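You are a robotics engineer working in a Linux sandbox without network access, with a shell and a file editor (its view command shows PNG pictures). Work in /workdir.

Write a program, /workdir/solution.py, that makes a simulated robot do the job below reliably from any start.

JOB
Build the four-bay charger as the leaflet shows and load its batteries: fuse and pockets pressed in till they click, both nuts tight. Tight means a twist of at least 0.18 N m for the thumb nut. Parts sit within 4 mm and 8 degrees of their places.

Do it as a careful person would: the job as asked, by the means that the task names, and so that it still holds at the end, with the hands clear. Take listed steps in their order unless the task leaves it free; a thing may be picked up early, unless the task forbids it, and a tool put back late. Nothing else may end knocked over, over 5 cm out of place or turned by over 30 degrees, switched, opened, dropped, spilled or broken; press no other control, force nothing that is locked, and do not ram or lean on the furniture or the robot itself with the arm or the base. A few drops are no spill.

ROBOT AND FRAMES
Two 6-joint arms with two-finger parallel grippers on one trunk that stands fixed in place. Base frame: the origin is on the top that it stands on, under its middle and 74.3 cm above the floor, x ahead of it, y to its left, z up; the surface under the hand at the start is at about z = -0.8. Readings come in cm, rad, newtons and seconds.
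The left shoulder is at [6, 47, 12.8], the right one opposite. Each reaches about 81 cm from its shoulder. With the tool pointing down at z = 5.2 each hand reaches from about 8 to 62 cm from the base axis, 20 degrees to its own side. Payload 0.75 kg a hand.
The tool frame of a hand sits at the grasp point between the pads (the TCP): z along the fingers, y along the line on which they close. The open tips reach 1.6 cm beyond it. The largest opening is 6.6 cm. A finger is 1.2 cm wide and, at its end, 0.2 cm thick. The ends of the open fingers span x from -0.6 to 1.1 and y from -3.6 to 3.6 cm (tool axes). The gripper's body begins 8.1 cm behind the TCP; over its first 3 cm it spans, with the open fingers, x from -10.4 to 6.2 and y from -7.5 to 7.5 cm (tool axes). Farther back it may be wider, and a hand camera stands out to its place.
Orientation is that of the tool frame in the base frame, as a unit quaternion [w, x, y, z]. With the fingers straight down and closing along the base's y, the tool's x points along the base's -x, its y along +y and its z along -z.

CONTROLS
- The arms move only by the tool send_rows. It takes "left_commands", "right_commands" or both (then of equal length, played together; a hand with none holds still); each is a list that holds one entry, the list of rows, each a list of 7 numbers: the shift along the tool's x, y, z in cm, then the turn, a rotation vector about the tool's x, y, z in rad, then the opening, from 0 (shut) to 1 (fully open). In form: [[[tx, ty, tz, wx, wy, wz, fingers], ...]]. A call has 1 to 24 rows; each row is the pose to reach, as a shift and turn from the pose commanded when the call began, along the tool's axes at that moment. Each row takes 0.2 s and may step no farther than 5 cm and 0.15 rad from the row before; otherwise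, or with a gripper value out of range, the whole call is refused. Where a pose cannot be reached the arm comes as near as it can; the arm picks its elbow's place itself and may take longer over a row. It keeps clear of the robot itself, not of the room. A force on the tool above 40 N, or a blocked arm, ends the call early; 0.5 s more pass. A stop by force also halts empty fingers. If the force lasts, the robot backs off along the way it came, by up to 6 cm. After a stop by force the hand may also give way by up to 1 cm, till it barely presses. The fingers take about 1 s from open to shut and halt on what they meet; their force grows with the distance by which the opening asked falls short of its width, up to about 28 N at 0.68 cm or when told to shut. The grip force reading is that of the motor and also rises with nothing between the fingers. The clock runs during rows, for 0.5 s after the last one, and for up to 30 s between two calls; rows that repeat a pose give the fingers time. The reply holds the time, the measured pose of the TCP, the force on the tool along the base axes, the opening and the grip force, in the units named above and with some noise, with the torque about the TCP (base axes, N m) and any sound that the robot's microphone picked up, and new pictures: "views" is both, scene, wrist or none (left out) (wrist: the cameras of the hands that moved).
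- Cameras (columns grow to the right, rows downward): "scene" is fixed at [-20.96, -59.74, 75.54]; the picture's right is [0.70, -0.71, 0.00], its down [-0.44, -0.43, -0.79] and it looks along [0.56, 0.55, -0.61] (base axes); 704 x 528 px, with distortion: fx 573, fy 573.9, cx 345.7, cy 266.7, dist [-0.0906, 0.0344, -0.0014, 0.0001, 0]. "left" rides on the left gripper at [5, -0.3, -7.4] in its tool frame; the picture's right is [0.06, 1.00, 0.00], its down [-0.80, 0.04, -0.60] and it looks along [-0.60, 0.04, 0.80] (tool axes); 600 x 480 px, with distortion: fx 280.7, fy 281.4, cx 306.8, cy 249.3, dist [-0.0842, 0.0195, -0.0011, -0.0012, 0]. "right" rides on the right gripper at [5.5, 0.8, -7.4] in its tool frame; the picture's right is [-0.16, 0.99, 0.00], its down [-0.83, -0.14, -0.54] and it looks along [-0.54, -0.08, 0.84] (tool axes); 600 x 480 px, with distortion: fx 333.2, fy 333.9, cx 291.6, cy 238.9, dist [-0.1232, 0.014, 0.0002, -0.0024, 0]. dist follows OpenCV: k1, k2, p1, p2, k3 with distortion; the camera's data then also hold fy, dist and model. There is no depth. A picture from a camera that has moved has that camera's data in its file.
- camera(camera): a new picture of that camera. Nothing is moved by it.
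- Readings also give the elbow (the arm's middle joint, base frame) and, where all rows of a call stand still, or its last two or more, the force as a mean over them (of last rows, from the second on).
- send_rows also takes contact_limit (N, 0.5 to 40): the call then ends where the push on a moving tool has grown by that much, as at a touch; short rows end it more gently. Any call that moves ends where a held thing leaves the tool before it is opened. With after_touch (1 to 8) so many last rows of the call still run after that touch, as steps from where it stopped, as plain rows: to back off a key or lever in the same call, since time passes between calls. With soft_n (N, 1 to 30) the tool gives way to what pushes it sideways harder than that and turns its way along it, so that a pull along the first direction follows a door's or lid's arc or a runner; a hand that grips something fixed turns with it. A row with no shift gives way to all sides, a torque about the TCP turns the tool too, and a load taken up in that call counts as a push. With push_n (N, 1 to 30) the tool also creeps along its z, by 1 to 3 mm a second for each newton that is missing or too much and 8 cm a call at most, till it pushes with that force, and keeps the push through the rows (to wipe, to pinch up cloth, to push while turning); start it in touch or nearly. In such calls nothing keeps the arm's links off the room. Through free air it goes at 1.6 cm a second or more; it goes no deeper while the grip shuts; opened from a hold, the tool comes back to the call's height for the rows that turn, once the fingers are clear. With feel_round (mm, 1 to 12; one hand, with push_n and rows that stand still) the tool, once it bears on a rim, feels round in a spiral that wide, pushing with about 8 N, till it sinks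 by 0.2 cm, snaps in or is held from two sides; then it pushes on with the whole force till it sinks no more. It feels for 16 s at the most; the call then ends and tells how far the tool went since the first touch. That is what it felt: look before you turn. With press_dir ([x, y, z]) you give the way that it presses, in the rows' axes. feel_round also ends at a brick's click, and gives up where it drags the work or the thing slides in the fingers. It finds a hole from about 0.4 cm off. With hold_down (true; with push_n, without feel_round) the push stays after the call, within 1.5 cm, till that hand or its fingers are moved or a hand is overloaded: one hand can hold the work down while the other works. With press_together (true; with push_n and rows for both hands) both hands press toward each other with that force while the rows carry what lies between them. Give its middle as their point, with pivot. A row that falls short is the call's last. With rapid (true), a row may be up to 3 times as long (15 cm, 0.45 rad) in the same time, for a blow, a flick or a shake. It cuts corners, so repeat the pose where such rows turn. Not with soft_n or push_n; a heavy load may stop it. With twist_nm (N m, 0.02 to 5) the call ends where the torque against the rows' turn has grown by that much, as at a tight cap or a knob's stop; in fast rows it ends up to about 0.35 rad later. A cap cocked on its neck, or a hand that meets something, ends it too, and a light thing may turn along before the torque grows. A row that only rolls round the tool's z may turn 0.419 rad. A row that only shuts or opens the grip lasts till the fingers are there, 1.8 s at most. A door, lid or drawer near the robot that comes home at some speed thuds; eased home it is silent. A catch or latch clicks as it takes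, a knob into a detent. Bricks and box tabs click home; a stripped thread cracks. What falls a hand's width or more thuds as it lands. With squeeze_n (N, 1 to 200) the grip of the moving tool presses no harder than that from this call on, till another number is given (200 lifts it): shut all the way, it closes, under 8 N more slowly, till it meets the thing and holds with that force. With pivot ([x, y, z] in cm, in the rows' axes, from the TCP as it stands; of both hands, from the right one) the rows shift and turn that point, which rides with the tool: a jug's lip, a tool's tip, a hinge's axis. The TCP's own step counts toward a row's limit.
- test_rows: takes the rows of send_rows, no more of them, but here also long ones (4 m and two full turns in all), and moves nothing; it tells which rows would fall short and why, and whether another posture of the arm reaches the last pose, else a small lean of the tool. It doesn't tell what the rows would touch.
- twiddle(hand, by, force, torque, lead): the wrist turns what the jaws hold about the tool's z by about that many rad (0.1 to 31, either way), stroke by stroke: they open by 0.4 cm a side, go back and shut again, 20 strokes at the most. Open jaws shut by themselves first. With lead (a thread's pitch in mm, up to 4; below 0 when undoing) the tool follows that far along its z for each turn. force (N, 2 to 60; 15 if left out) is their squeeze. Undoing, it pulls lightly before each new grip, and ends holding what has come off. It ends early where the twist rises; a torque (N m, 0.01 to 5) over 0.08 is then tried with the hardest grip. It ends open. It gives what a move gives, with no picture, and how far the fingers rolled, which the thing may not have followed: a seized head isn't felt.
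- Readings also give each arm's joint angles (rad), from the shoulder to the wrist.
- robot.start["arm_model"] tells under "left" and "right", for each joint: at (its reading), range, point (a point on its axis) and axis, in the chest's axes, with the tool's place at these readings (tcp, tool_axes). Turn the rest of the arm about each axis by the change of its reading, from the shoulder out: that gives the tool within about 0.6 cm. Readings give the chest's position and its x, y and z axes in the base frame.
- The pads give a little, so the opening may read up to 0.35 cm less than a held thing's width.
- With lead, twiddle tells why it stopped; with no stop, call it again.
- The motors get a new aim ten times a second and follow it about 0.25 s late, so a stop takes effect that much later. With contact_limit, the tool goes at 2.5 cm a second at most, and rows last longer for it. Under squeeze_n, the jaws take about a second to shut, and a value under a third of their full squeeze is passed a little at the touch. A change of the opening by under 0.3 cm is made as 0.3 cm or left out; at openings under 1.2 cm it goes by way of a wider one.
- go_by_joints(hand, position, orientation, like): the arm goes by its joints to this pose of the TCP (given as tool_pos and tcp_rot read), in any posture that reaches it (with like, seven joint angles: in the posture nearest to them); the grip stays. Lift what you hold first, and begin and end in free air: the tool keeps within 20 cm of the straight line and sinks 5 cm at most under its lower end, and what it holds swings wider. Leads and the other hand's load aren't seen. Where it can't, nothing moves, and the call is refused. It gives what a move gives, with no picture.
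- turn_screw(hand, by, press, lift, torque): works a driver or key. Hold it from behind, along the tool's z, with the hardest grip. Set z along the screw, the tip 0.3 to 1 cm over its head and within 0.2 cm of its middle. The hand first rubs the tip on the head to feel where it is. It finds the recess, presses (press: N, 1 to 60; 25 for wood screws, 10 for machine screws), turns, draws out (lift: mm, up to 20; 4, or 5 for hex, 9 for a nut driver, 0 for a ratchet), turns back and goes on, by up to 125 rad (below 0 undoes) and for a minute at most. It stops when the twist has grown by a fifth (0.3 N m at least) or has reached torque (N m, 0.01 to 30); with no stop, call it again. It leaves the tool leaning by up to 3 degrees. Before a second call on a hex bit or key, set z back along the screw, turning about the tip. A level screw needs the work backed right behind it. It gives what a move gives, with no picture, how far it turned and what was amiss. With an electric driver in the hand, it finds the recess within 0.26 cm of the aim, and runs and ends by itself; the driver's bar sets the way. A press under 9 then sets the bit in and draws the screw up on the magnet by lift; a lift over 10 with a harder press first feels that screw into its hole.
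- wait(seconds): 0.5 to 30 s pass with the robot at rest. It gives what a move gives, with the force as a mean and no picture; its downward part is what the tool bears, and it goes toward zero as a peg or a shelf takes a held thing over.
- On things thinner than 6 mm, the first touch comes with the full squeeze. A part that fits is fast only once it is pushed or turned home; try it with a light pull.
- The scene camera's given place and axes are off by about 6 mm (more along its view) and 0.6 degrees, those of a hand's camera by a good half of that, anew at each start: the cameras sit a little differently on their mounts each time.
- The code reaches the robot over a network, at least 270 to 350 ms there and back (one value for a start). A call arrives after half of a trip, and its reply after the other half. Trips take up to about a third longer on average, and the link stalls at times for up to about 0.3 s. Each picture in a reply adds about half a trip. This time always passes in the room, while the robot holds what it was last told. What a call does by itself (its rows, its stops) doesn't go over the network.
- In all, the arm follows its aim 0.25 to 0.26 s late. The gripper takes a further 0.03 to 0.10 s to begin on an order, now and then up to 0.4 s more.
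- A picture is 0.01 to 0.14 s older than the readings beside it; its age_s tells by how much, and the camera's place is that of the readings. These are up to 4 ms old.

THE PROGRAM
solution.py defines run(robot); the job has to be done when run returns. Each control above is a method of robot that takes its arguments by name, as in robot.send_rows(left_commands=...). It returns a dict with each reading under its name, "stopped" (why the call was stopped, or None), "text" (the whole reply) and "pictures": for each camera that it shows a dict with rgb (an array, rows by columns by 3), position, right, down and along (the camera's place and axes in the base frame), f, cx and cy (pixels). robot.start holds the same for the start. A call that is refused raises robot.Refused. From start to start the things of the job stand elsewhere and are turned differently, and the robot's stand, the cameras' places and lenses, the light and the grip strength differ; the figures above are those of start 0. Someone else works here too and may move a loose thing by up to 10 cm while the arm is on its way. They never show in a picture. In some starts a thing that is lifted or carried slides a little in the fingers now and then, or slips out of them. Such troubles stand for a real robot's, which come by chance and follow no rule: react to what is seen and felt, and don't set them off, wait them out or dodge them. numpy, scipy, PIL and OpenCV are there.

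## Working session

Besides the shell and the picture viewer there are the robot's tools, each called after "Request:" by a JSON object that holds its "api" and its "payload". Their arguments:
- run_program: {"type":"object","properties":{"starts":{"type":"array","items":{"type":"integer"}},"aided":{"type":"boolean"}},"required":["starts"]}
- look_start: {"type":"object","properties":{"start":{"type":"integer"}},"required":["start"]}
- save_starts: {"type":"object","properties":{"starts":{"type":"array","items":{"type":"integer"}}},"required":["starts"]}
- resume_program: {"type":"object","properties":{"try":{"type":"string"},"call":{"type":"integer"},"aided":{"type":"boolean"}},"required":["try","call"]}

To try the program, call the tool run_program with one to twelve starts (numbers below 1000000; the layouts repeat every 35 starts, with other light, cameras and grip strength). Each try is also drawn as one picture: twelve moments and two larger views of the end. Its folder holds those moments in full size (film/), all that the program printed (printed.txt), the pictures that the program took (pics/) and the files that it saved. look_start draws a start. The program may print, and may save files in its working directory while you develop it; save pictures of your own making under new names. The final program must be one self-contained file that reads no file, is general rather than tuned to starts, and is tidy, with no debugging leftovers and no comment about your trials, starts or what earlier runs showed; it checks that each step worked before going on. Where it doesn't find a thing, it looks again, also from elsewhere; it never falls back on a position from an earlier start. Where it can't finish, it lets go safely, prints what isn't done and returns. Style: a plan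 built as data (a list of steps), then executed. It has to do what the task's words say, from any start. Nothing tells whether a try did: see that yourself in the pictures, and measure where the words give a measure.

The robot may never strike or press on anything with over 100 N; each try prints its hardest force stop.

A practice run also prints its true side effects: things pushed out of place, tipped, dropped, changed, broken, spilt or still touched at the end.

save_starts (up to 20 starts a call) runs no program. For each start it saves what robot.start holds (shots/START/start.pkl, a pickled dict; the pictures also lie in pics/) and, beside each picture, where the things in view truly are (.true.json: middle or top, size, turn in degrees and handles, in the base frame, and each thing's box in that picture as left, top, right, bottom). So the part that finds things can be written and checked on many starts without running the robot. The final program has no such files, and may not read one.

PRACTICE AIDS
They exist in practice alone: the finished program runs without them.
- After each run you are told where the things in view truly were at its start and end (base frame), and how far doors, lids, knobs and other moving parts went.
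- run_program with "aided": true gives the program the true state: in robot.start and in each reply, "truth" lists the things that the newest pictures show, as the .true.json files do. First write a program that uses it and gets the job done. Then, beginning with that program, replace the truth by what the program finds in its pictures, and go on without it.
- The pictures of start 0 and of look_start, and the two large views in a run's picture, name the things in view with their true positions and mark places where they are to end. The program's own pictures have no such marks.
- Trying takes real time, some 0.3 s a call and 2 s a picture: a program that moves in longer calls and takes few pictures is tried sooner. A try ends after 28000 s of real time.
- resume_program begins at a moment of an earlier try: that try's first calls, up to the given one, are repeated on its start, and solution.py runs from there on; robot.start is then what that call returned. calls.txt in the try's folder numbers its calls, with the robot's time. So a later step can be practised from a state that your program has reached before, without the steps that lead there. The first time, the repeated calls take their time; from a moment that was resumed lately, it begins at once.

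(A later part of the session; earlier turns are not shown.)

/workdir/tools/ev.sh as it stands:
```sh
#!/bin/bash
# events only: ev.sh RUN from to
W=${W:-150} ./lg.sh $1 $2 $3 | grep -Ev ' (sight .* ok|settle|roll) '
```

```bash
cd /workdir && cat src/g_arm.py; cat tools/rp.py; cat tools/tr.py
```

```text
# --------------------------------------------------------------------------
# Moving an arm
# --------------------------------------------------------------------------

class Trouble(Exception):
    """Something did not go as planned."""


class Refusal(Trouble):
    """The robot did not take a call."""


LEVERS = np.array([50, 50, 35, 22, 22, 12])


def stride(first, second):
    """About how far (cm) the hand goes between two sets of joint angles."""
    return norm((second - first) * LEVERS)


def fingers_at(tool, width):
    return [Body(model, tool @ pose(side * width / 2 * Y)) for side, model in FINGERS.items()]


@dataclass(eq=False)
class View:
    """A hand camera's picture and how its arm stood."""
    picture: Picture
    arm: "Arm"
    angles: np.ndarray
    width: float
    load: float

    def __post_init__(self):
        self.picture.white = table_colour(self) if self.pose[2, 3] > 20 and not self.load else self.arm.white
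        self.arm.white = 0.8 * self.arm.white + 0.2 * self.picture.white
        other = self.arm.rig.other(self.arm)
        self.other_fingers = fingers_at(other.tool.pose, other.width)

    def window(self):
        return Window(self.arm, self.fingers)

    @property
    def pose(self):
        joints = self.arm.joints
        return joints.chain.tool(joints.true_for(self.angles, self.load)) @ self.arm.camera.local.value

    @property
    def fingers(self):
        return self.arm.fingers_seen(self.width)


class Arm:
    GIVE = np.array([0.0, 2.8, 2.6, 9.0, 6.0, 0.0]) * 1e-3    # rad by which a motor yields to 1 N m
    LEAD = np.array([2.4, 3.0, 7.3, 2.5, 3.3, 3.0]) * 1e-3    # rad by which an aim must lead to beat friction
    DRAG = np.array([0.0, 1.6, 0.0, 0.0, 0.0, 0.0]) * 1e-3    # and how much more for each N m borne
    SHAKE = np.array([8, 0, 20, 12, 12, 12]) * 1e-3           # rad of a shake that frees all joints but the shoulder
    WOBBLE = spread(0.04, 0.08)                               # what the model of the arm leaves unexplained
    BERTH = 2.0                                               # cm kept from everything on the way

    def __init__(self, rig, side):
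        start, belief = rig.robot.start, rig.belief
        self.rig, self.side = rig, side
        self.chain = Chain(start["arm_model"][side], np.array(start["chest position"]))
        self.joints = Joints(belief, self.chain)
        self.tool = Frame(belief, self.joints, np.eye(4), self.WOBBLE)
        self.held = None
        self.read(start)
        self.lens = Picture(start["pictures"][side])
        self.white = self.lens.white
        self.mount = inverse(self.chain.tool(self.joints.read)) @ self.lens.read_pose
        self.camera = Frame(belief, self.tool, self.mount, spread((0.35, 0.35, 0.7), 0.4))
        self.opening = self.width
        self.guess_aim()

    # ---- readings

    def stand(self, angles, load):
        moved = stride(angles, self.joints.read)
        if moved > 0.05:
            kept = 0.8 * math.exp(-moved / 15)
            self.tool.local.value = nudge(kept * between(np.eye(4), self.tool.local.value))
            self.rig.belief.forget(self.tool.local, (1 - kept ** 2) * self.WOBBLE, kept)
        self.joints.set(angles, load)

    def refined(self, angles, point, place):
        """The joint angles nearest to the given ones at which a point of the tool is at the place read."""
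        return angles + np.linalg.pinv(self.shifts(angles, point)) @ (place - carry(self.chain.tool(angles), point))

    def read(self, reply):
        angles = np.array(reply[f"{self.side}_joint angles"])[Chain.MOVING] * self.chain.signs
        load = self.held.kind.mass if self.held else 0.0
        self.stand(self.refined(angles, 0 * X, reply[f"{self.side}_tool_pos"]), load)
        self.width = reply[f"{self.side}_grip_width"]
        self.force = np.array(reply[f"{self.side}_ft_force"])
        self.twist = -np.array(reply[f"{self.side}_wrist_torque"]) @ self.tool.pose[:3, 2]

    def guess_aim(self):
        """After a call that stopped or steered by itself, the motors' aim is only known roughly."""
        self.lead, self.trim, self.aim_known = np.zeros(6), np.zeros(6), False
        self.aim = self.aim_for(self.joints.true)

    def aim_for(self, true):
        """The joint angles to ask for, so that the arm comes to rest at `true`."""
        return self.joints.reading_for(true) - self.GIVE * self.chain.torques(true, self.joints.load) + self.trim

    @property
    def friction(self):
        return self.LEAD + self.DRAG * np.abs(self.joints.torques)

    def angles_for(self, tool):
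        return self.chain.solve(tool @ inverse(self.tool.local.value))

    # ---- shape

    def fingers_seen(self, width):
        """The fingers, in the camera's frame."""
        return fingers_at(inverse(self.camera.local.value), width)

    def palm_balls(self):
        return np.vstack([PALM_BALLS, [*carry(self.mount, -Z), 1.9]])

    def hand_balls(self, width):
        finger = FINGER_BALLS + (0, width / 2, 0, 0)
        return np.vstack([finger, finger * (1, -1, 1, 1), self.palm_balls()])

    def limb_balls(self, angles):
        """Balls along the upper arm (4), the forearm (7) and the wrist (2)."""
        elbow, wrist, _, _, tool = self.chain.links(angles)
        shoulder = np.broadcast_to(self.chain.shoulder, elbow.shape)
        middles = np.concatenate([np.linspace(shoulder, elbow, 7, axis=-2)[..., 3:, :],
                                  np.linspace(elbow, wrist, 9, axis=-2)[..., 1:, :],
                                  (wrist + 4.5 * tool[..., :3, 2])[..., None, :]], -2)
        radii = np.array([5.0] * 4 + [3.0] * 3 + [3.8] * 6)[:, None]
        return np.concatenate([middles, np.broadcast_to(radii, (*middles.shape[:-1], 1))], -1)

    def load_balls(self):
        """Points on what the hand holds, in the tool's frame."""
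        if not self.held:
            return np.zeros((0, 4))
        return dots(carry(self.held.frame.local.value, self.held.kind.shell * self.rig.belief.size))

    def balls(self, angles):
        return np.vstack([placed_balls(self.chain.tool(angles), self.hand_balls(self.width)), self.limb_balls(angles)])

    def gaps(self, angles, clutter, width=None, loaded=True):
        """For each set of joint angles, the arm's distance from the clutter and from itself."""
        hand = self.hand_balls(max(self.width, self.opening) if width is None else width)
        moved = placed_balls(self.chain.tool(angles), np.vstack([hand, self.load_balls()]) if loaded else hand)
        limbs = self.limb_balls(angles)
        own = ball_gaps(moved[..., 2 * len(FINGER_BALLS):len(hand), :], limbs[..., :10, :])
        return np.minimum(clutter.gaps(np.concatenate([moved, limbs], -2)).min(-1), own)

    # ---- motion

    def call(self, control, **arguments):
        before, reply = self.width, self.rig.call(control, **arguments)
        if self.held and self.width < before - 0.3:
            self.guess_aim()
            raise Trouble("it slipped in the fingers")
        return reply

    def play(self, aims, **options):
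        """Sends joint angles as rows; returns the last reply."""
        for first in range(0, len(aims), 24):
            some, origin = aims[first:first + 24], self.chain.tool(self.aim)
            fingers = float(np.clip(self.opening / FULL_OPENING, 0, 1))
            rows = [[*between(origin, tool).tolist(), fingers] for tool in self.chain.tool(np.array(some))]
            reply = self.call("send_rows", **{f"{self.side}_commands": [rows]}, **options)
            for aim in some:
                self.aim, self.lead = aim, np.clip(self.lead + aim - self.aim, -self.friction, self.friction)
            if "out of reach" in reply["text"]:
                self.guess_aim()
                raise Trouble(f"the {self.side} arm does not get there")
            if reply["stopped"] or "push_n" in options:
                self.guess_aim()
                break
        return reply

    def may_reach(self, tool):
        """Asks the robot, which keeps its hands off its own body, whether it would take a pose."""
        origin, goal = self.chain.tool(self.aim), self.chain.tool(self.aim_for(self.angles_for(tool)))
        rows = [[*between(origin, shifted(goal, height * Z)).tolist(), 0.8] for height in (12, -0.4)]
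        text = self.rig.call("test_rows", **{f"{self.side}_commands": [rows]})["text"]
        return not re.search("no clear posture|row 2: the arm would meet", text)

    def rows_along(self, corners, pace):
        """Joint angles, one set for a row, from the present aim through the corners."""
        aims = [self.aim]
        for corner in corners:
            tools = self.chain.tool(np.linspace(aims[-1], corner, 9))
            steps = 8 * np.array([between(first, second) for first, second in zip(tools, tools[1:])])
            count = int(max(norm(steps[:, :3]).max() / pace, norm(steps[:, 3:]).max() / 0.135)) + 1
            aims += list(np.linspace(aims[-1], corner, count + 1)[1:]) + [corner]
        return aims[1:-1]

    def renew_aim(self):
        """Tells the arm a whole pose again, so that its aim is known."""
        self.guess_aim()
        tool = self.chain.tool(self.aim)
        like = np.insert(self.aim * self.chain.signs, 2, 0.0)
        try:
            reply = self.call("go_by_joints", hand=self.side, position=tool[:3, 3].tolist(), like=like.tolist(),
                              orientation=np.roll(Rotation.from_matrix(tool[:3, :3]).as_quat(), 1).tolist())
            self.aim_known = not reply["stopped"]
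        except Refusal:
            pass

    def route(self, goal, clutter):
        """Corners of a clear way to the goal, from a roadmap whose edges are checked when needed."""
        ends, random = np.array([self.joints.true, goal]), self.rig.random
        allowed = self.gaps(ends, clutter) - 0.15

        def clear(angles):
            needed = np.minimum(self.BERTH, (allowed + 0.08 * stride(angles[:, None], ends)).min(1))
            return self.gaps(angles, clutter) >= needed

        def passable(first, second):
            line = np.linspace(first, second, int(stride(first, second) / 1.5) + 3)
            return clear(line[1::4]).all() and clear(line).all()

        if passable(*ends):
            return [goal]
        for count, scatter in ((40, 1.0), (100, 6.0), (200, 14.0)):
            shares = np.clip(random.uniform(-0.4, 1.4, (count, 1)), 0, 1)
            tools = self.chain.tool(ends[0] + shares * (ends[1] - ends[0]))
            lifts = random.uniform(0.05, 1, (count, 1))
            tools[:, :3, 3] += lifts * (22 * Z + scatter * random.normal(size=(count, 3)))
            nodes = self.chain.solve(tools)
            nodes[::3, 3:] = (ends[0] + shares * (ends[1] - ends[0]))[::3, 3:]
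            nodes[1::3, 3:5] += random.random((len(nodes[1::3]), 1)) * ((0, 1.3) - nodes[1::3, 3:5])
            nodes = np.clip(nodes, self.chain.low + 0.05, self.chain.high - 0.05)
            nodes = np.vstack([ends, nodes[clear(nodes)]])
            lengths, checked = stride(nodes[:, None], nodes) + 3, set()
            for _ in range(150):
                before = dijkstra(lengths, indices=1, return_predecessors=True)[1]
                if before[0] < 0:
                    break
                way = [0]
                while way[-1] != 1:
                    way.append(before[way[-1]])
                for edge in zip(way, way[1:]):
                    if edge not in checked and not passable(*nodes[list(edge)]):
                        lengths[edge] = lengths[edge[::-1]] = 0
                        break
                    checked.add(edge)
                else:
                    return list(nodes[way[1:]])
        raise Trouble(f"the {self.side} arm finds no clear way")

    def travel(self, goal, clutter):
        """Goes round the clutter to the given joint angles."""
        self.aim_known, self.trim = self.aim_known and stride(0, self.trim) < 0.25, np.zeros(6)
        for corner in self.route(goal, clutter):
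            if not self.aim_known and self.gaps(self.joints.true, clutter) > 1.5:
                self.renew_aim()
            rows = self.rows_along([self.aim_for(corner)], 2.5 if self.held else 3.5)
            eased = rows[:-1] + [0.3 * ([self.aim] + rows)[-2] + 0.7 * rows[-1], rows[-1]]
            reply = self.play(eased)
            if reply["stopped"] or stride(self.joints.true, corner) > 5:
                self.guess_aim()
                raise Trouble(f"the {self.side} arm was held up on its way ({reply['stopped']})")

    def glide(self, tool, pace=1.0, **options):
        """Moves the tool straight to a pose, leading each joint by what its friction takes."""
        here = self.tool.pose
        step = between(here, tool)
        count = int(max(norm(step[:3]) / pace, norm(step[3:]) / 0.08)) + 1
        course = self.angles_for(np.array([here @ nudge(step * k / count) for k in range(count + 1)]))
        course = np.clip(np.unwrap(course, axis=0), self.chain.low - 0.02, self.chain.high + 0.02)
        lead, aims = self.lead, []
        for before, angles in zip(course, course[1:]):
            lead = np.where(np.abs(angles - course[0]) > 1e-3, np.sign(angles - before) * self.friction, lead)
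            aims.append(self.aim_for(angles) + lead)
        return self.play(self.rows_along(aims[:1], 4.0) + aims[1:], **options)

    def rise(self, clutter):
        """Goes up, or back along the fingers, as far as that is clear and within reach."""
        here = self.tool.pose
        ways = [unit(Z - lean * here[:3, 2]) * far for far in (6, 3) for lean in ((0, 1) if self.held else (9, 1, 0))]
        for way in ways if here[2, 3] < 20 else ():
            course = self.angles_for(np.array([shifted(here, way * share) for share in np.linspace(0, 1, 7)]))
            gaps = self.gaps(course, clutter, loaded=False)
            if self.chain.room(course).min() > 0 and gaps.min() > min(gaps[0] - 0.1, 0.5):
                self.glide(shifted(here, way), 0.7)
                return

    def shifts(self, angles, point):
        """How a point of the tool moves in the base frame with each joint: 3 x 6."""
        return self.chain.tool(angles)[:3, :3] @ (adjoint(pose(-point)) @ self.chain.jacobian(angles))[:3]

    def poised(self, tool, point, height):
        """The joint angles from which the shoulder alone lowers the point by `height` and the tool into its pose."""
        angles = self.angles_for(tool)
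        angles[1] += height / self.shifts(angles, point)[2, 1]
        return angles

    def astray(self, goal, point):
        """By how much (cm) the point would pass beside its goal if the shoulder alone went on."""
        shifts, miss = self.shifts(goal, point), goal - self.joints.true
        way = shifts @ miss
        twist = (self.chain.axes(goal)[1].T @ miss)[2]
        return math.hypot(norm(way - shifts[:, 1] * way[2] / shifts[2, 1]), 2 * twist)

    def settle(self, goal, point, tolerance):
        """Lets the joints swing out about the goal, where friction would hold them short of it."""
        for count in range(10):
            if self.astray(goal, point) < tolerance * (1 + 0.1 * count):
                break
            aim = self.aim_for(goal)
            self.play([aim - share * self.SHAKE for share in (1, -0.8, 0.64, -0.5, 0.4, -0.3, 0.2, -0.1, 0)])
            self.trim += (goal - self.joints.true) * (self.SHAKE > 0) / (1.5 + 0.5 * count)

    def dip(self, point, depth, stir=0.0):
        """Lowers the point by the shoulder alone, which keeps it in line; the wrist may stir it round meanwhile."""
        shifts = self.shifts(self.joints.true, point)
        shares = np.linspace(0, 1, 24 if stir else int(depth / 0.25) + 2)[:, None]
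        aims = self.aim + (self.friction[1] - self.lead[1] - shares * depth / shifts[2, 1]) * np.eye(6)[1]
        if stir:
            swings = (stir / norm(shifts[:, 3:5].T) + self.LEAD[3:5]) * 2 * np.sqrt(shares * (1 - shares))
            aims[:, 3:5] += swings * np.cos(8 * math.pi * shares + (0, QUARTER))
        self.play(list(aims))

    def roll(self, turn, **options):
        """Turns the last joint alone."""
        shares = np.linspace(0, 1, int(abs(turn) / 0.25) + 2)[1:, None]
        return self.play(list(self.aim + shares * turn * np.eye(6)[5]), **options)

    def free_rolls(self, angles, clutter):
        """The ends of the widest range, up to half a turn, through which the last joint can turn there."""
        rolled = np.tile(angles, (31, 1))
        rolled[:, 5] = np.linspace(self.chain.low[5] + 0.15, self.chain.high[5] - 0.15, len(rolled))
        gaps = clutter.gaps(placed_balls(self.chain.tool(rolled), self.palm_balls())).min(1)
        runs, _ = ndimage.label(gaps > gaps.max() - 1.5)
        first, last = rolled[runs == np.bincount(runs)[1:].argmax() + 1, 5][[0, -1]]
        spare = max(last - first - 3.0, 0) / 2
        return first + spare, last - spare

    def push(self, force, **options):
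        """Creeps straight down till the tool presses with that force, then relaxes."""
        reply = self.play([self.aim] * 6, push_n=force, press_dir=(-self.tool.pose[2, :3]).tolist(), **options)
        self.renew_aim()
        return reply

    def set_opening(self, opening, **options):
        self.opening = opening
        return self.play([self.aim] * 2, **options)

    def look(self):
        picture = Picture(self.call("camera", camera=self.side)["pictures"][self.side])
        self.stand(self.refined(self.joints.read, self.mount[:3, 3], picture.read_pose[:3, 3]), self.joints.load)
        return View(picture, self, self.joints.read, self.width, self.joints.load)


class Rig:
    """The robot's two arms and the filter that they share."""

    def __init__(self, robot):
        self.robot, self.belief, self.random = robot, Belief(), np.random.default_rng(0)
        self.arms, self.clicks = [Arm(self, side) for side in ("left", "right")], 0

    def call(self, control, **arguments):
        try:
            reply = getattr(self.robot, control)(**arguments)
        except self.robot.Refused as refusal:
            raise Refusal(f"{control} was refused ({refusal})") from refusal
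        self.clicks += bool(re.search(r"heard:.*(click|snap)", reply.get("text", "")))
        for arm in self.arms:
            if f"{arm.side}_joint angles" in reply:
                arm.read(reply)
        return reply

    @property
    def free_arms(self):
        return [arm for arm in self.arms if not arm.held]

    def other(self, arm):
        return self.arms[arm is self.arms[0]]


"""offline replay from a checkpoint: L,k,R=start(run,step); stops with End at call `until`"""
from calls import *
class End(Exception):pass
class Play:
    class Refused(Exception):pass
    def __init__(s,run,until=1e9):s.L=list(numbered(run));s.n=0;s.until=until;s.i=None;s.start=rec.unpack(rec.load('/workdir/runs/%s/rec.pkl'%run)[0][2])
    def __getattr__(s,c):
        def g(**a):
            if s.i is None:s.i=min([i+1 for i,e in enumerate(s.L) if e[0]==s.n] or [0])
            if s.n>=s.until or s.i>=len(s.L):raise End()
            n,m,_,o=s.L[s.i];s.i+=1;assert m==c,(n,m,c);s.n=n
            if isinstance(o,str):raise s.Refused(o)
            s.last=o;return rec.unpack(o)
        return g
def start(run,step,until=1e9):
    R=Play(run,until);L,k=restore(glob.glob('/workdir/runs/%s/ck_%d_*.pkl'%(run,step))[0],R);return L,k,R
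def upto(run,step,until):
    L,k,R=start(run,step,until);F=Fitting(L,PLAN[k])
    try:F.run()
    except End:pass
    return F
def wrap(cls,name,fn):
    g=getattr(cls,name)
    def w(s,*a,**k):r=g(s,*a,**k);fn(s,r,*a,**k);return r
    setattr(cls,name,w)
def terrain_map(W,k=7):
    H=W.terrain.heights;im=cv2.applyColorMap(np.clip(H*9,0,255).astype(np.uint8),cv2.COLORMAP_JET);im[H==0]=255
    im=cv2.resize(im,None,fx=k,fy=k,interpolation=cv2.INTER_NEAREST)
    for t in W.things:
        if t.found:cv2.polylines(im,[cv2.convexHull((((t.body.points(t.kind.model.corners)[:,:2]-Terrain.CELLS[0,0]+.5)*k)[:,::-1]).astype(np.int32))],True,(0,0,0),1)
    return np.ascontiguousarray(im[::-1,::-1])
def why(W,t):
    P=Planner(W,t);print(t.kind.name,t.pose[:3,3],'taking',np.isfinite(P.taking).sum(1),P.taking.min(1))
    tools=t.pose@P.grips.poses
    for k in np.argsort(tools[:,2,2])[:12:2]:
      for a in W.rig.arms:
        q=a.chain.solve(tools[k]);b=np.vstack([placed_balls(tools[k],a.hand_balls(P.grips.widths[k]+.9)),a.limb_balls(q)]);g=W.terrain.gaps(b);g2=Clutter([P.clutter.boxes]).gaps(b)
        if a.chain.room(q)>-.1:print('  ',a.side,'room %.2f terrain %.2f(%d) boxes %.2f(%d) floor %.2f'%(a.chain.room(q),g.min(),g.argmin(),g2.min(),g2.argmin(),(b[:,2]-b[:,3]-W.floor).min()))
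"""dev only: logging hooks and a driver with checkpoints"""
from x import *
import dev,traceback
IMS=[];ROB=[None];LOG=open('log.txt','w')
def log(*a):print('%4d'%ROB[0].n,*a,file=LOG,flush=True)
SAID=['']
def say(*a):
    log('!!',*a)
    if isinstance(sys.exc_info()[1],ValueError):traceback.print_exc(-3,LOG)
    if a!=SAID[0]:print(ROB[0].n,*a)
    SAID[0]=a
dev.print=say;Fitting.TRIES=12
def hook(cls,name,after=None,before=None):
    g=getattr(cls,name)
    def w(s,*a,**k):
        b=before(s,*a,**k) if before else None
        r=g(s,*a,**k)
        if after:after(s,r,b,*a,**k)
        return r
    setattr(cls,name,w)
LAST=[None];_fit=dev.fit
def fit2(*a,**k):LAST[:]=[_fit(*a,**k),a];return LAST[0]
MODELS={id(v.model):k for k,v in vars(dev).items() if isinstance(v,Kind)};MODELS.update({id(m):k for k,m in FINGERS.items()});SIG=open('sights.pkl','wb')
pb=lambda b:(MODELS[id(b.model)],b.pose,b.size)
dev.fit=fit2
NAMES={'chassis':'charger chassis','cover':'charger cover','card':'circuit card','fan':'cooling fan','nut':'thumb nut','pack':'training pack','pocket':'battery pocket'}
def truth(t):
    T=[x for x in ROB[0].last.get('truth',[])+(TR[:-60:-1] if isinstance(t,_T) else []) if x['name']==NAMES.get(t.kind.name,t.kind.name)]
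    if not T:return ''
    m=t.body.middle;x=min(T,key=lambda x:norm(m-x['centre']));return '' if norm(m-x['centre'])>6 else 'T%s t%d'%((10*(m-x['centre'])).round().astype(int),x.get('tilt',0))
def a_sight(s,r,b,view,t,*a):
    if not s.terrain:return
    F=LAST[0];log('   sight',view.arm.side[0],t.kind.name,'ok' if r else 'FAIL','%.2f n%d s%.1f'%(F.match,F.points,F.strain),f(between(b,t.frame.local.value)),truth(t))
    A=LAST[1];pickle.dump((ROB[0].n,view.k,pb(A[1]),A[2],[pb(x) for x in A[3]]),SIG);SIG.flush()
    cv2.imwrite('o_%04d_%s_%s.jpg'%(ROB[0].n,view.arm.side[0],t.kind.name[:4]),overlay(view.picture,[F.body],view.fingers,1,False))
TR=[];hook(Arm,'look',lambda s,r,b:(setattr(r,'k',ROB[0].k),TR.extend(ROB[0].last.get('truth',[]))))
hook(World,'sight',a_sight,lambda s,v,t,*a:t.frame.local.value)
def part(s):return '%s F%s w%.2f'%(f(between(s.target,s.thing.pose)),s.arm.force.round().astype(int),s.arm.width)
tl=lambda P:round(angle(P[:3,2],-Z)/DEG)
hook(Fitting,'choose',lambda s,r,b:log('CARRY',s.step.kind.name,s.arm.side,'final' if s.move.final else 'via %s'%s.move.target[:2,3].round(),'from',s.thing.pose[:2,3].round(),'tilt',tl(s.thing.pose@s.move.grip),tl(s.target@s.move.grip),'w%.2f cost %.1f'%(s.move.width,s.move.cost)))
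hook(Fitting,'grasp',lambda s,r,b:log('  grasp',f(between(s.thing.pose@s.move.grip,s.arm.tool.pose)),'w%.2f'%s.arm.width))
for n in('insert','lower','press','screw','check'):hook(Fitting,n,lambda s,r,b,n=n:log('  '+n,part(s)))
hook(Fitting,'release',None,lambda s,*a:log('  release',part(s)))
CUR=[None]
hook(Fitting,'choose',None,lambda s:CUR.__setitem__(0,s))
hook(World,'calibrate',lambda s,r,b,*a:s.terrain and log('  work seen in',len(r),truth(s.work)))
class _T:pass
def ft(x,s):t=_T();t.kind=x.kind;t.body=Body(x.kind.model,x.pose,s);return '%.2f %s %s %s'%(x.score,t.body.middle.round(),x.pose[2,:3].round(1),truth(t))
hook(World,'accept',lambda s,r,b,F,*a:s.terrain and log('  search',' | '.join(ft(x,s.belief.size) for x in sorted(F,key=lambda x:-x.score)[:2])))
def b_fallen(s,t,V,spots):save((s,t,V,spots.astype(np.float32),TR[-100:]),ROB[0],'hunt')
hook(World,'fallen',None,b_fallen)
hook(World,'study',lambda s,r,b,t,*a:log('  study',r,part(CUR[0]),truth(t)))
def cur():return part(CUR[0]) if CUR[0] and CUR[0].arm and CUR[0].arm.held else ''
hook(Arm,'dip',lambda s,r,b,p,d,*a:log('   dip %.2f'%d,*a,cur()))
hook(Arm,'settle',lambda s,r,b,g,p,t:log('   settle',ROB[0].n-b,'%.3f'%s.astray(g,p)),lambda s,*a:ROB[0].n)
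hook(Arm,'push',lambda s,r,b,*a,**k:log('   push',a,k,cur()))
def a_call(s,r,b,c,**k):
    e=extra(r) if c not in('camera','test_rows') else ''
    if e:log('   >>',c,e)
hook(Rig,'call',a_call)
def begin(robot,ck=None):
    R=ROB[0]=Rec(robot)
    if ck:
        L,k=restore(glob.glob('/workdir/runs/'+ck+'_*.pkl')[0],R)
    else:
        L,k=Lookout(World(Rig(R))),0;L.survey();save((L,0),R,'0');log('size %.3f missing'%L.rig.belief.size,[t.kind.name for t in L.world.things if not t.found])
    return R,L,k
DROP=[0];RNG=np.random.default_rng();_play=Arm.play
def play2(s,aims,**k):
    if DROP[0] and s.held and sys._getframe(1).f_code.co_name=='travel' and RNG.random()<.75:
        DROP[0]=0;_play(s,aims[:RNG.integers(1,len(aims))]);log('DROP',s.held.kind.name,s.held.body.middle.round());s.set_opening(min(s.width+.6,6.6));s.set_opening(0)
    return _play(s,aims,**k)
Arm.play=play2
def drive(robot,ck=None,until=99,drops=0):
    t0=time.process_time();R,L,k=begin(robot,ck)
    for i in range(k,min(len(PLAN),until)):
        DROP[0]=RNG.random()<drops*(1 if 4<=i<=10 else .5) and i!=8
        log('STEP',i);CUR[0]=Fitting(L,PLAN[i])
        try:CUR[0].run()
        except Trouble as e:
            print('GAVE UP at step',i,e)
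            if i==8 or any(a.held for a in L.rig.arms):break
        except Exception:traceback.print_exc(-3,sys.stdout);break
        save((L,i+1),R,str(i+1))
    else:print('DONE')
    tidy_up(L,CUR[0])
    print('cpu %.0f'%(time.process_time()-t0))
def tn():return [(t['name'][-5:],t['foot_top_z'][0],t['yaw']) for t in ROB[0].camera(camera=CUR[0].arm.side).get('truth',[]) if t['name'] in('thumb nut','charger chassis') and t['centre'][2]>3] if NUTLOG else ''
NUTLOG=0
hook(Fitting,'tighten',lambda s,r,b,*a:log('  tighten %.2f'%r,b,tn()),lambda s,*a:tn())
hook(Arm,'roll',lambda s,r,b,t,**k:k and log('   roll %.1f'%t,'tw %.2f'%s.twist,s.force.round(),s.width,f(between(CUR[0].seat@CUR[0].move.grip,s.tool.pose)),tn()))
```

```bash
cd /workdir && cat src/j_world.py src/f_clutter.py; cd tools; W=200 ./ev.sh 037_start12 600 800 | head -50
```

```text
# --------------------------------------------------------------------------
# The things on the bench
# --------------------------------------------------------------------------

FEET_MARGIN = 0.8    # cm that the robot keeps off its own body at the least
LEAFLET_LEAN = 30 * DEG
UNMAPPED = [(80, 0, 60, 300, 0, 34), (90, 0, 50, 300, 0, 200), (35, -90, 70, 56, 0, 24)]
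RESTING = spread((0.25, 0.25, 0.1), (0.5, 0.5, 3))    # how well a thing that has just been found is known
SHOVED = spread((0.4, 0.4, 0), (0, 0, 2))             # and the work, after it may have been pushed
RACKS = {CARD: (CARD_RACK, 3.6), PACK: (PACK_RACK, 4.6)}


class Thing:
    def __init__(self, kind, belief):
        self.kind, self.belief = kind, belief
        self.found = self.fast = self.fitted = False
        self.frame = Frame(belief, belief.table, np.eye(4), np.zeros((6, 6)))

    @property
    def pose(self):
        return self.frame.pose

    @property
    def body(self):
        return Body(self.kind.model, self.pose, self.belief.size)

    @property
    def boxes(self):
        return boxes_at(self.pose, self.kind.middles * self.belief.size, self.kind.halves * self.belief.size)


def nearest_twin(thing, where):
    """Of the poses that look like the given one, the one that is least turned from the thing's."""
    return min(where @ thing.kind.twins, key=lambda twin: norm(between(thing.pose, twin)[3:]))


class World:
    KIT = {CHASSIS: 1, COVER: 1, PACK: 4, PACK_RACK: 1, CARD: 4, CARD_RACK: 1, SUPPLY: 1, POCKET: 4, FAN: 1,
           CAPACITOR: 1, FUSE: 1, NUT: 2, HOLDER: 1, STUD: 2}

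    def __init__(self, rig):
        self.rig, self.belief = rig, rig.belief
        self.things = [Thing(kind, self.belief) for kind, count in self.KIT.items() for _ in range(count)]
        self.chassis, self.cover = self.things[:2]
        self.terrain = None
        self.feet = np.vstack([upright_boxes(np.eye(4), TRUNK)]
                              + [upright_boxes(pose(arm.chain.shoulder * (1, 1, 0)), ARM_FOOT) for arm in rig.arms])

    @property
    def floor(self):
        return self.belief.table.pose[2, 3]

    @property
    def work(self):
        """What shows of the charger."""
        return self.cover if self.cover.fitted else self.chassis

    @property
    def shapeless(self):
        """What stands about and has no model."""
        return Clutter([self.feet], terrain=self.terrain)

    def bodies(self, *but):
        return [thing.body for thing in self.things if thing.found and thing not in but]

    def clutter(self, arm=None, but=None, reserved=()):
        """What is in the way; with an arm given, the other arm too.  Before the bench is mapped, all that is low."""
        others = [other.balls(other.joints.true) for other in self.rig.arms if arm and other is not arm]
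        boxes = [self.feet + FEET_MARGIN * np.eye(16)[6]] + [ball_boxes(balls) for balls in (*others, *reserved)]
        if not self.terrain:
            return Clutter(boxes + [upright_boxes(np.eye(4), UNMAPPED)], 10.0)
        boxes += [thing.boxes for thing in self.things if thing.found and thing is not but]
        return Clutter(boxes, self.floor, self.terrain)

    def map_terrain(self, views):
        """Maps what is neither a known thing nor the robot.  What reaches to the back is a leaning leaflet."""
        cells = Terrain.CELLS
        heights = carve(views, self.bodies(), cells, self.floor) - 1.5
        solid = ndimage.median_filter(heights, 3) > 3
        behind = np.cumsum(np.cumprod(solid[::-1], 0)[::-1], 0) * (np.abs(cells[..., 1]) < 58)
        leaflet = ndimage.maximum_filter(behind, (7, 1)) > 0
        heights = np.where(leaflet, np.minimum(heights, behind / math.tan(LEAFLET_LEAN)), heights)
        ground = np.concatenate([cells, np.full_like(cells, (self.floor + 0.5, 0))], -1)
        known = Clutter([thing.boxes for thing in self.things if thing.found]).gaps(ground)
        heights[(known < np.where(behind > 0, 1.0, 1.8)) | (heights < 1)] = 0
        heights[(Clutter([self.feet]).gaps(ground) < 2.5) | ((cells[..., 0] < 18) & (heights > 12))] = 0
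        heights[-1] = 40
        self.terrain = Terrain(heights, self.floor)

    def sight(self, view, thing, least, fewest):
        """Fits a thing to a view; the filter learns from the fit if it is good.  Returns the fit or None."""
        belief, arm = self.belief, view.arm
        relative, jacobian = belief.relation(arm.camera, thing.frame)
        jacobian = np.vstack([jacobian, np.eye(1, Belief.ROOM)])
        guess, radius = Body(thing.kind.model, relative, belief.size), thing.kind.model.radius
        others = [body.seen_from(arm.camera.pose) for body in self.bodies(thing) + view.other_fingers]
        others = view.fingers + nearby(guess, others)
        slack = np.diag([0.012] * 3 + [0.012 / radius] * 3 + [0.025 / radius]) ** 2
        result = fit(view.picture, guess, 2 * jacobian @ belief.covariance @ jacobian.T + slack, others, rivals=4)
        if result.match < least or result.points < fewest:
            return None
        belief.learn(jacobian, *result.told(guess, slack))
        return result

    def calibrate(self, views, least):
        """Learns the errors of the arms and the place of the work from those of the views that show it."""
        stands = [(arm.joints.read, arm.joints.load) for arm in self.rig.arms]
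        corners = self.chassis.body.points(CHASSIS.middles)
        shares = [np.mean(view.window.margins(carry(inverse(view.pose), corners)) > 0) for view in views]
        waiting, used = [views[k] for k in np.argsort(shares)[::-1] if shares[k] > 0.4], []
        for view in waiting * 2:
            view.arm.stand(view.angles, view.load)
            if view not in used and self.sight(view, self.work, least, 150):
                used.append(view)
        for arm, stand in zip(self.rig.arms, stands):
            arm.stand(*stand)
        return used

    def spot_chassis(self, views):
        """Finds the chassis before the arms are calibrated, in one view at a time."""
        middle = np.array([[28.0, y, 0.0] for y in (-10, 0, 10, 20)])
        for view in sorted(views, key=lambda one: -one.window.margins(carry(inverse(one.pose), middle)).sum()):
            for score, where in USUAL_RESTS[CHASSIS].candidates([view], BENCH, self.floor, self.belief.size, 1):
                guess = Body(CHASSIS.model, where, self.belief.size).seen_from(view.pose)
                if score > 0.45 and fit(view.picture, guess, np.pad(spread(1.2, 3), (0, 1)), view.fingers).match > 0.6:
                    self.chassis.frame.put(self.belief.table, where, spread((2, 2, 0), (0, 0, 4)))
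                    self.chassis.found = self.chassis.fitted = True
                    return
        raise Trouble("the chassis is not to be seen")

    def place_studs(self):
        for stud, place in zip(self.missing(STUD), STUDS):
            where = self.chassis.pose @ pose(np.append(place, PLATE + COVER_TOP) * self.belief.size)
            stud.frame.put(self.chassis.frame, where, spread((0.12, 0.12, 0.03), 0))
            stud.found = stud.fitted = True

    def lose(self, thing):
        """The thing is not where it was thought to be; that place is kept as a hint."""
        thing.frame.attach(self.belief.table)
        thing.found = False

    def fallen(self, thing, views, spots):
        """Where a thing that may lie in any way could be, with its middle near one of the spots."""
        kind, size, bodies = thing.kind, self.belief.size, self.bodies(thing)
        traces = [Traces(view, bodies + view.other_fingers, self.shapeless) for view in views]
        return [scrutinise(kind, where, size, witnesses(Body(kind.model, where, size), views, bodies, 6), self.floor)
                for where in hunt(kind, size, traces, spots, self.floor, 4)]

    def study(self, thing, views, guesses):
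        """Finds out how a thing sits, which may be raised or tilted."""
        witnessed = witnesses(thing.body, views, self.bodies(thing), 5)
        finds = [examine(thing.kind, where, self.belief.size, witnessed[::order], level)
                 for where in guesses for order, level in ((1, True), (1, False), (-1, False))]
        if views and all(find.score < SURE for find in finds):
            finds += self.fallen(thing, views, thing.body.points(thing.kind.shell))
        best = max(finds, key=lambda find: find.score)
        if best.score > DOUBTFUL:
            thing.frame.put(thing.frame.parent, nearest_twin(thing, best.pose), spread(0.1, 1.5))
        return best.score > DOUBTFUL

    def follow_work(self, views, corners):
        """Finds the chassis, or the cover on it, after it has been moved; what is fitted goes along."""
        top, size = self.work, self.belief.size
        loose = [thing.body for thing in self.things if thing.found and not thing.fitted]
        for _, where in USUAL_RESTS[top.kind].candidates(views, corners, top.pose[2, 3], size, 3):
            find = examine(top.kind, where, size, witnesses(Body(top.kind.model, where, size), views, loose, 5))
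            if find.score > DOUBTFUL:
                moved = nearest_twin(top, find.pose) @ inverse(top.pose)
                slid = nudge(between(self.chassis.pose, moved @ self.chassis.pose) * (1, 1, 0, 0, 0, 1))
                self.chassis.frame.put(self.belief.table, self.chassis.pose @ slid, SHOVED)
                return

    def perches(self, kind, corners):
        """Points within the corners at which the middle of a thing could be that rests on something."""
        grid = np.stack(np.meshgrid(*(np.arange(low, high, 0.6) for low, high in np.transpose(corners)),
                                    self.floor + np.arange(0.4, 17, 0.6)), -1).reshape(-1, 3)
        known = Clutter([thing.boxes for thing in self.things if thing.found], self.floor)
        grid = grid[known.gaps(dots(grid) + (0, 0, 0, kind.model.radius)) < 0.3]
        return grid[self.shapeless.gaps(dots(grid)) > 0.3]

    def missing(self, kind):
        return [thing for thing in self.things if thing.kind is kind and not thing.found]

    def taken(self, kind, where):
        """Whether a thing at that pose would stand in something else."""
        boxes = [self.feet] + [thing.boxes for thing in self.things if thing.found and thing.kind not in RACKS.get(kind, ())]
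        core = carry(where, (0.6 * kind.shell + 0.4 * kind.model.middle) * self.belief.size)
        return Clutter(boxes).gaps(dots(core)).min() < 0

    def guesses(self, rest, views, corners):
        """Poses worth trying for a thing: the places in its rack, then what looks like it from above."""
        size = self.belief.size
        if rest.kind in RACKS:
            kind, pitch = RACKS[rest.kind]
            for rack in self.present(kind):
                for slot in (*SLOTS, -1, 0, 1):
                    yield rack.pose @ pose(np.array([slot * pitch, 0, RACK_FLOOR]) * size, rot(Z * QUARTER * (kind is PACK_RACK)))
        for _, where in rest.candidates(views, corners, self.floor, size, 200):
            yield where

    def present(self, kind):
        return [thing for thing in self.things if thing.kind is kind and thing.found]

    def usual_finds(self, kind, views, corners):
        """Where the missing things of a kind could be, if they lie in their usual way."""
        size, rest, wanted, finds = self.belief.size, USUAL_RESTS[kind], len(self.missing(kind)), []
        for where in self.guesses(rest, views, corners):
            sure = [Body(kind.model, find.pose, size) for find in finds if find.score > SURE]
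            if len(sure) >= wanted or len(finds) >= wanted + 10:
                break
            body = Body(kind.model, where, size)
            if self.taken(kind, where) or any(norm(body.middle - other.middle) < 1.5 for other in sure):
                continue
            witnessed = witnesses(body, views, self.bodies(), 5)
            find = examine(kind, where, size, witnessed)
            if find.score > DOUBTFUL / 2 and rest.yaws[-1] > math.pi:
                other = examine(kind, swung(Body(kind.model, find.pose, size), math.pi * Z), size, witnessed)
                find = max(find, other, key=lambda one: one.score)
            finds.append(find)
        return finds

    def accept(self, finds, views, least=DOUBTFUL):
        """Takes the best of the finds for the missing things."""
        packs = set(self.present(PACK))
        for find in sorted(finds, key=lambda one: -one.score):
            if find.score > least and not self.taken(find.kind, find.pose):
                for thing in self.missing(find.kind)[:1]:
                    thing.frame.put(self.belief.table, find.pose, RESTING)
                    thing.found = True
                    self.terrain = self.terrain and self.terrain.without(thing.boxes)
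        for pack in set(self.present(PACK)) - packs:
            self.read_label(pack, views)

    def read_label(self, pack, views):
        """Settles which way a pack's label faces; returns whether that is as it was thought."""
        witnessed, about = witnesses(pack.body, views, self.bodies(pack), 16), turned(math.pi * Z)
        front, back = (label_evidence(Body(PACK.model, where, self.belief.size), witnessed)
                       for where in (pack.pose, pack.pose @ about))
        if back > front:
            pack.frame.relabel(about)
        return front >= back
# --------------------------------------------------------------------------
# Keeping clear of things
# --------------------------------------------------------------------------

def boxes_at(where, middles, halves, rounding=0.0):
    """Rows of (middle, half sides, rounding, axes) for boxes given in the frame `where`."""
    count = len(middles)
    return np.hstack([carry(where, middles), np.broadcast_to(halves, (count, 3)),
                      np.broadcast_to(rounding, count)[:, None], np.tile(where[:3, :3].ravel(), (count, 1))])


def upright_boxes(where, bulk):
    x, y, length, width, bottom, top = np.array(bulk, float).reshape(-1, 6).T
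    return boxes_at(where, np.stack([x, y, (bottom + top) / 2], 1), np.stack([length, width, top - bottom], 1) / 2)


def dots(points):
    """Points as balls without a radius."""
    return np.concatenate([points, np.zeros_like(points[..., :1])], -1)


def ball_boxes(balls):
    return boxes_at(np.eye(4), balls[:, :3], 0.0, balls[:, 3])


def placed_balls(where, balls):
    """Balls given in a frame, for one pose of that frame or for many."""
    middles = balls[:, :3] @ np.swapaxes(where[..., :3, :3], -1, -2) + where[..., None, :3, 3]
    return np.concatenate([middles, np.broadcast_to(balls[:, 3:], (*middles.shape[:-1], 1))], -1)


def ball_gaps(first, second):
    """The least distance between two sets of balls."""
    one, other = first[..., :3], second[..., :3]
    squares = ((one ** 2).sum(-1)[..., :, None] + (other ** 2).sum(-1)[..., None, :]
               - 2 * one @ np.swapaxes(other, -1, -2))
    return (np.sqrt(np.abs(squares)) - first[..., :, None, 3] - second[..., None, :, 3]).min((-1, -2))


class Terrain:
    """Things of unknown shape, as heights over a grid of 1 cm."""

    CELLS = np.stack(np.meshgrid(np.arange(-6.0, 73), np.arange(-80.0, 76), indexing="ij"), -1)
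    doubt = 0.0    # cm by which it is taken to have been mapped too large

    def __init__(self, heights, floor):
        self.origin, self.heights = np.append(self.CELLS[0, 0], floor + 0.5), heights
        free = np.arange(45) >= heights[..., None]
        self.distances = np.where(free, ndimage.distance_transform_edt(free),
                                  1 - ndimage.distance_transform_edt(~free)).astype(np.float32)

    def without(self, boxes):
        """The terrain less what a thing that is now known takes up."""
        ground = np.concatenate([self.CELLS, np.full_like(self.CELLS, (self.origin[2], 0))], -1)
        return Terrain(self.heights * (Clutter([boxes]).gaps(ground) > 1.8), self.origin[2] - 0.5)

    def gaps(self, balls):
        places = (balls[:, :3] - self.origin).T
        return ndimage.map_coordinates(self.distances, places, order=1, mode="nearest") + self.doubt - balls[:, 3]


class Clutter:
    """Rounded boxes and terrain over a level floor."""

    FAR = 3.0

    def __init__(self, boxes, floor=-99.0, terrain=None):
        self.boxes, self.floor, self.terrain = np.concatenate(boxes).astype(np.float32), floor, terrain
        self.axes = self.boxes[:, 7:].reshape(-1, 3, 3)
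        reach = (np.abs(self.axes) @ self.boxes[:, 3:6, None])[..., 0] + self.boxes[:, 6:7] + self.FAR
        self.lows, self.highs = self.boxes[:, :3] - reach, self.boxes[:, :3] + reach

    def gaps(self, balls):
        """Each ball's distance from the nearest surface, up to FAR."""
        flat = balls.reshape(-1, 4).astype(np.float32)
        gaps = np.minimum(flat[:, 2] - flat[:, 3] - self.floor, self.FAR).astype(np.float32)
        if self.terrain:
            gaps = np.minimum(gaps, self.terrain.gaps(flat))
        for first in range(0, len(flat), 20000):
            points, radii = flat[first:first + 20000, :3], flat[first:first + 20000, 3:]
            near = np.ones((len(points), len(self.boxes)), bool)
            for axis in range(3):
                near &= points[:, axis, None] + radii > self.lows[:, axis]
                near &= points[:, axis, None] - radii < self.highs[:, axis]
            ball, which = np.nonzero(near)
            boxes = self.boxes[which, :7]
            beyond = np.abs(np.einsum("ni,nij->nj", points[ball] - boxes[:, :3], self.axes[which])) - boxes[:, 3:6]
            distance = norm(np.maximum(beyond, 0)) + np.minimum(beyond.max(1), 0)
            np.minimum.at(gaps, first + ball, distance - boxes[:, 6] - radii[ball, 0])
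        return gaps.reshape(balls.shape[:-1])


 602 search 0.83 [16 -35 1] [0 0 1] T[-4 -2 -1] t0 | 0.81 [16 -35 1] [-0 0 1] T[-4 -2 -1] t0
 602 STEP 11
 602 CARRY pocket left via [20 47] from [18 22] tilt 38 52 w3.38 cost 12.3
 609 grasp [-0.1 0 0.9 0 -0.1 0] w3.17
 617 dip 0.37 [-2.5 -1.8 -0.8 -0.8 -0.4 -1.7] F[0 8 32] w3.14
 620 CARRY pocket left final from [20 47] tilt 53 38 w2.24 cost 6.3
 626 grasp [0.4 0 1.3 0 0.3 -0] w2.21
 644 dip 1.55 [0.2 0.1 5.8 -0.3 0.3 -0.2] F[0 1 1] w2.21
 647 >> send_rows heard: snap
 648 push (12,) {} [0.4 -0.3 0.9 0.1 -0.6 -0.7] F[-1 2 1] w2.21
 653 check [-0.1 0.3 1.4 0.7 0.5 -0.3] F[2 -3 -3] w4.19
 653 STEP 12
 653 CARRY pocket left via [27 46] from [1 14] tilt 36 52 w3.38 cost 12.5
 661 grasp [-0.8 -0 -0.3 -0 -0 -0] w3.20
 669 dip 0.42 [3 -1.4 -0.2 -0.1 0.8 1] F[1 -4 25] w3.20
 672 CARRY pocket left final from [27 46] tilt 60 30 w2.24 cost 6.2
 678 grasp [-0.4 0 -0.4 0 0.2 0] w2.21
 691 dip 1.83 [1.1 0.6 7.6 0.1 -0 -0.2] F[0 0 2] w2.21
 692 dip 0.35 0.08 [0.6 -0.2 3 -0.1 0.6 -0.2] F[0 0 1] w2.21
 695 push (12,) {} [0.1 -0.1 1.8 -0.1 1 -0.2] F[0 2 0] w2.21
 699 check [-0.1 0.1 0.8 -0.3 1.1 0.3] F[-2 8 -1] w3.81
 699 CARRY pocket left final from [16 11] tilt 1 0 w2.24 cost 3.1
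 704 grasp [-0.4 0 1 -0 0 -0] w2.21
 705 >> send_rows heard: snap
 706 push (30,) {} [0.9 -0.1 -2.1 -0.1 -0.7 0.2] F[0 1 2] w2.21
 710 check [1.1 -0 -0.9 -0.4 -4.3 -0.6] F[1 -1 -3] w4.19
 710 STEP 13
 710 CARRY pocket left via [7 31] from [-4 28] tilt 37 52 w3.38 cost 12.2
 716 grasp [0.1 0 0.6 0 -0.1 0] w3.17
 721 sight l pocket FAIL 0.19 n425 s1.0 [0 0 0 0 0 0] 
 721 sight l pocket FAIL 0.38 n406 s3.8 [0 0 0 0 0 0] 
 721 !! The pocket: it is not to be seen in the fingers.
 723 CARRY pocket left via [30 41] from [7 31] tilt 52 52 w3.10 cost 11.6
 729 dip 0.42 [3 -0.7 -0.1 0.4 0.1 0.6] F[4 1 22] w3.10
 732 CARRY pocket left final from [30 41] tilt 60 30 w2.24 cost 6.0
 738 grasp [0.5 0 0.1 0 -0 0] w2.21
 752 dip 1.46 [0.4 0.6 7.2 0.1 0.2 -0.2] F[-1 2 2] w2.21
 756 push (12,) {} [1 0.8 1.8 0.2 -0.4 -0.4] F[-1 1 2] w2.21
 761 check [0.2 -0 1 -0.9 -0.8 -0.9] F[3 -6 -2] w4.19
 761 CARRY pocket left final from [26 4] tilt 1 0 w2.24 cost 3.4
 768 grasp [0.2 0 1.6 -0 0.3 -0] w2.21
 769 >> send_rows heard: snap
 770 push (30,) {} [1.5 0 -1.2 -0.2 -1.6 -0.7] F[-1 0 -2] w2.21
 774 check [1.4 -0 -0.4 -0.3 -1.3 -0.5] F[0 -1 -3] w4.19
 774 STEP 14
 774 CARRY pocket left via [22 23] from [28 34] tilt 30 60 w3.38 cost 13.7
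 780 grasp [0.7 -0 0.4 -0 0.1 0] w3.14
 788 dip 0.24 [1.4 -0.7 0.6 0.4 0.3 0.8] F[-2 4 15] w3.14
 791 CARRY pocket left final from [22 23] tilt 60 30 w2.24 cost 7.3
 799 grasp [-1 0 0.8 -0 -0 -0] w2.21
```

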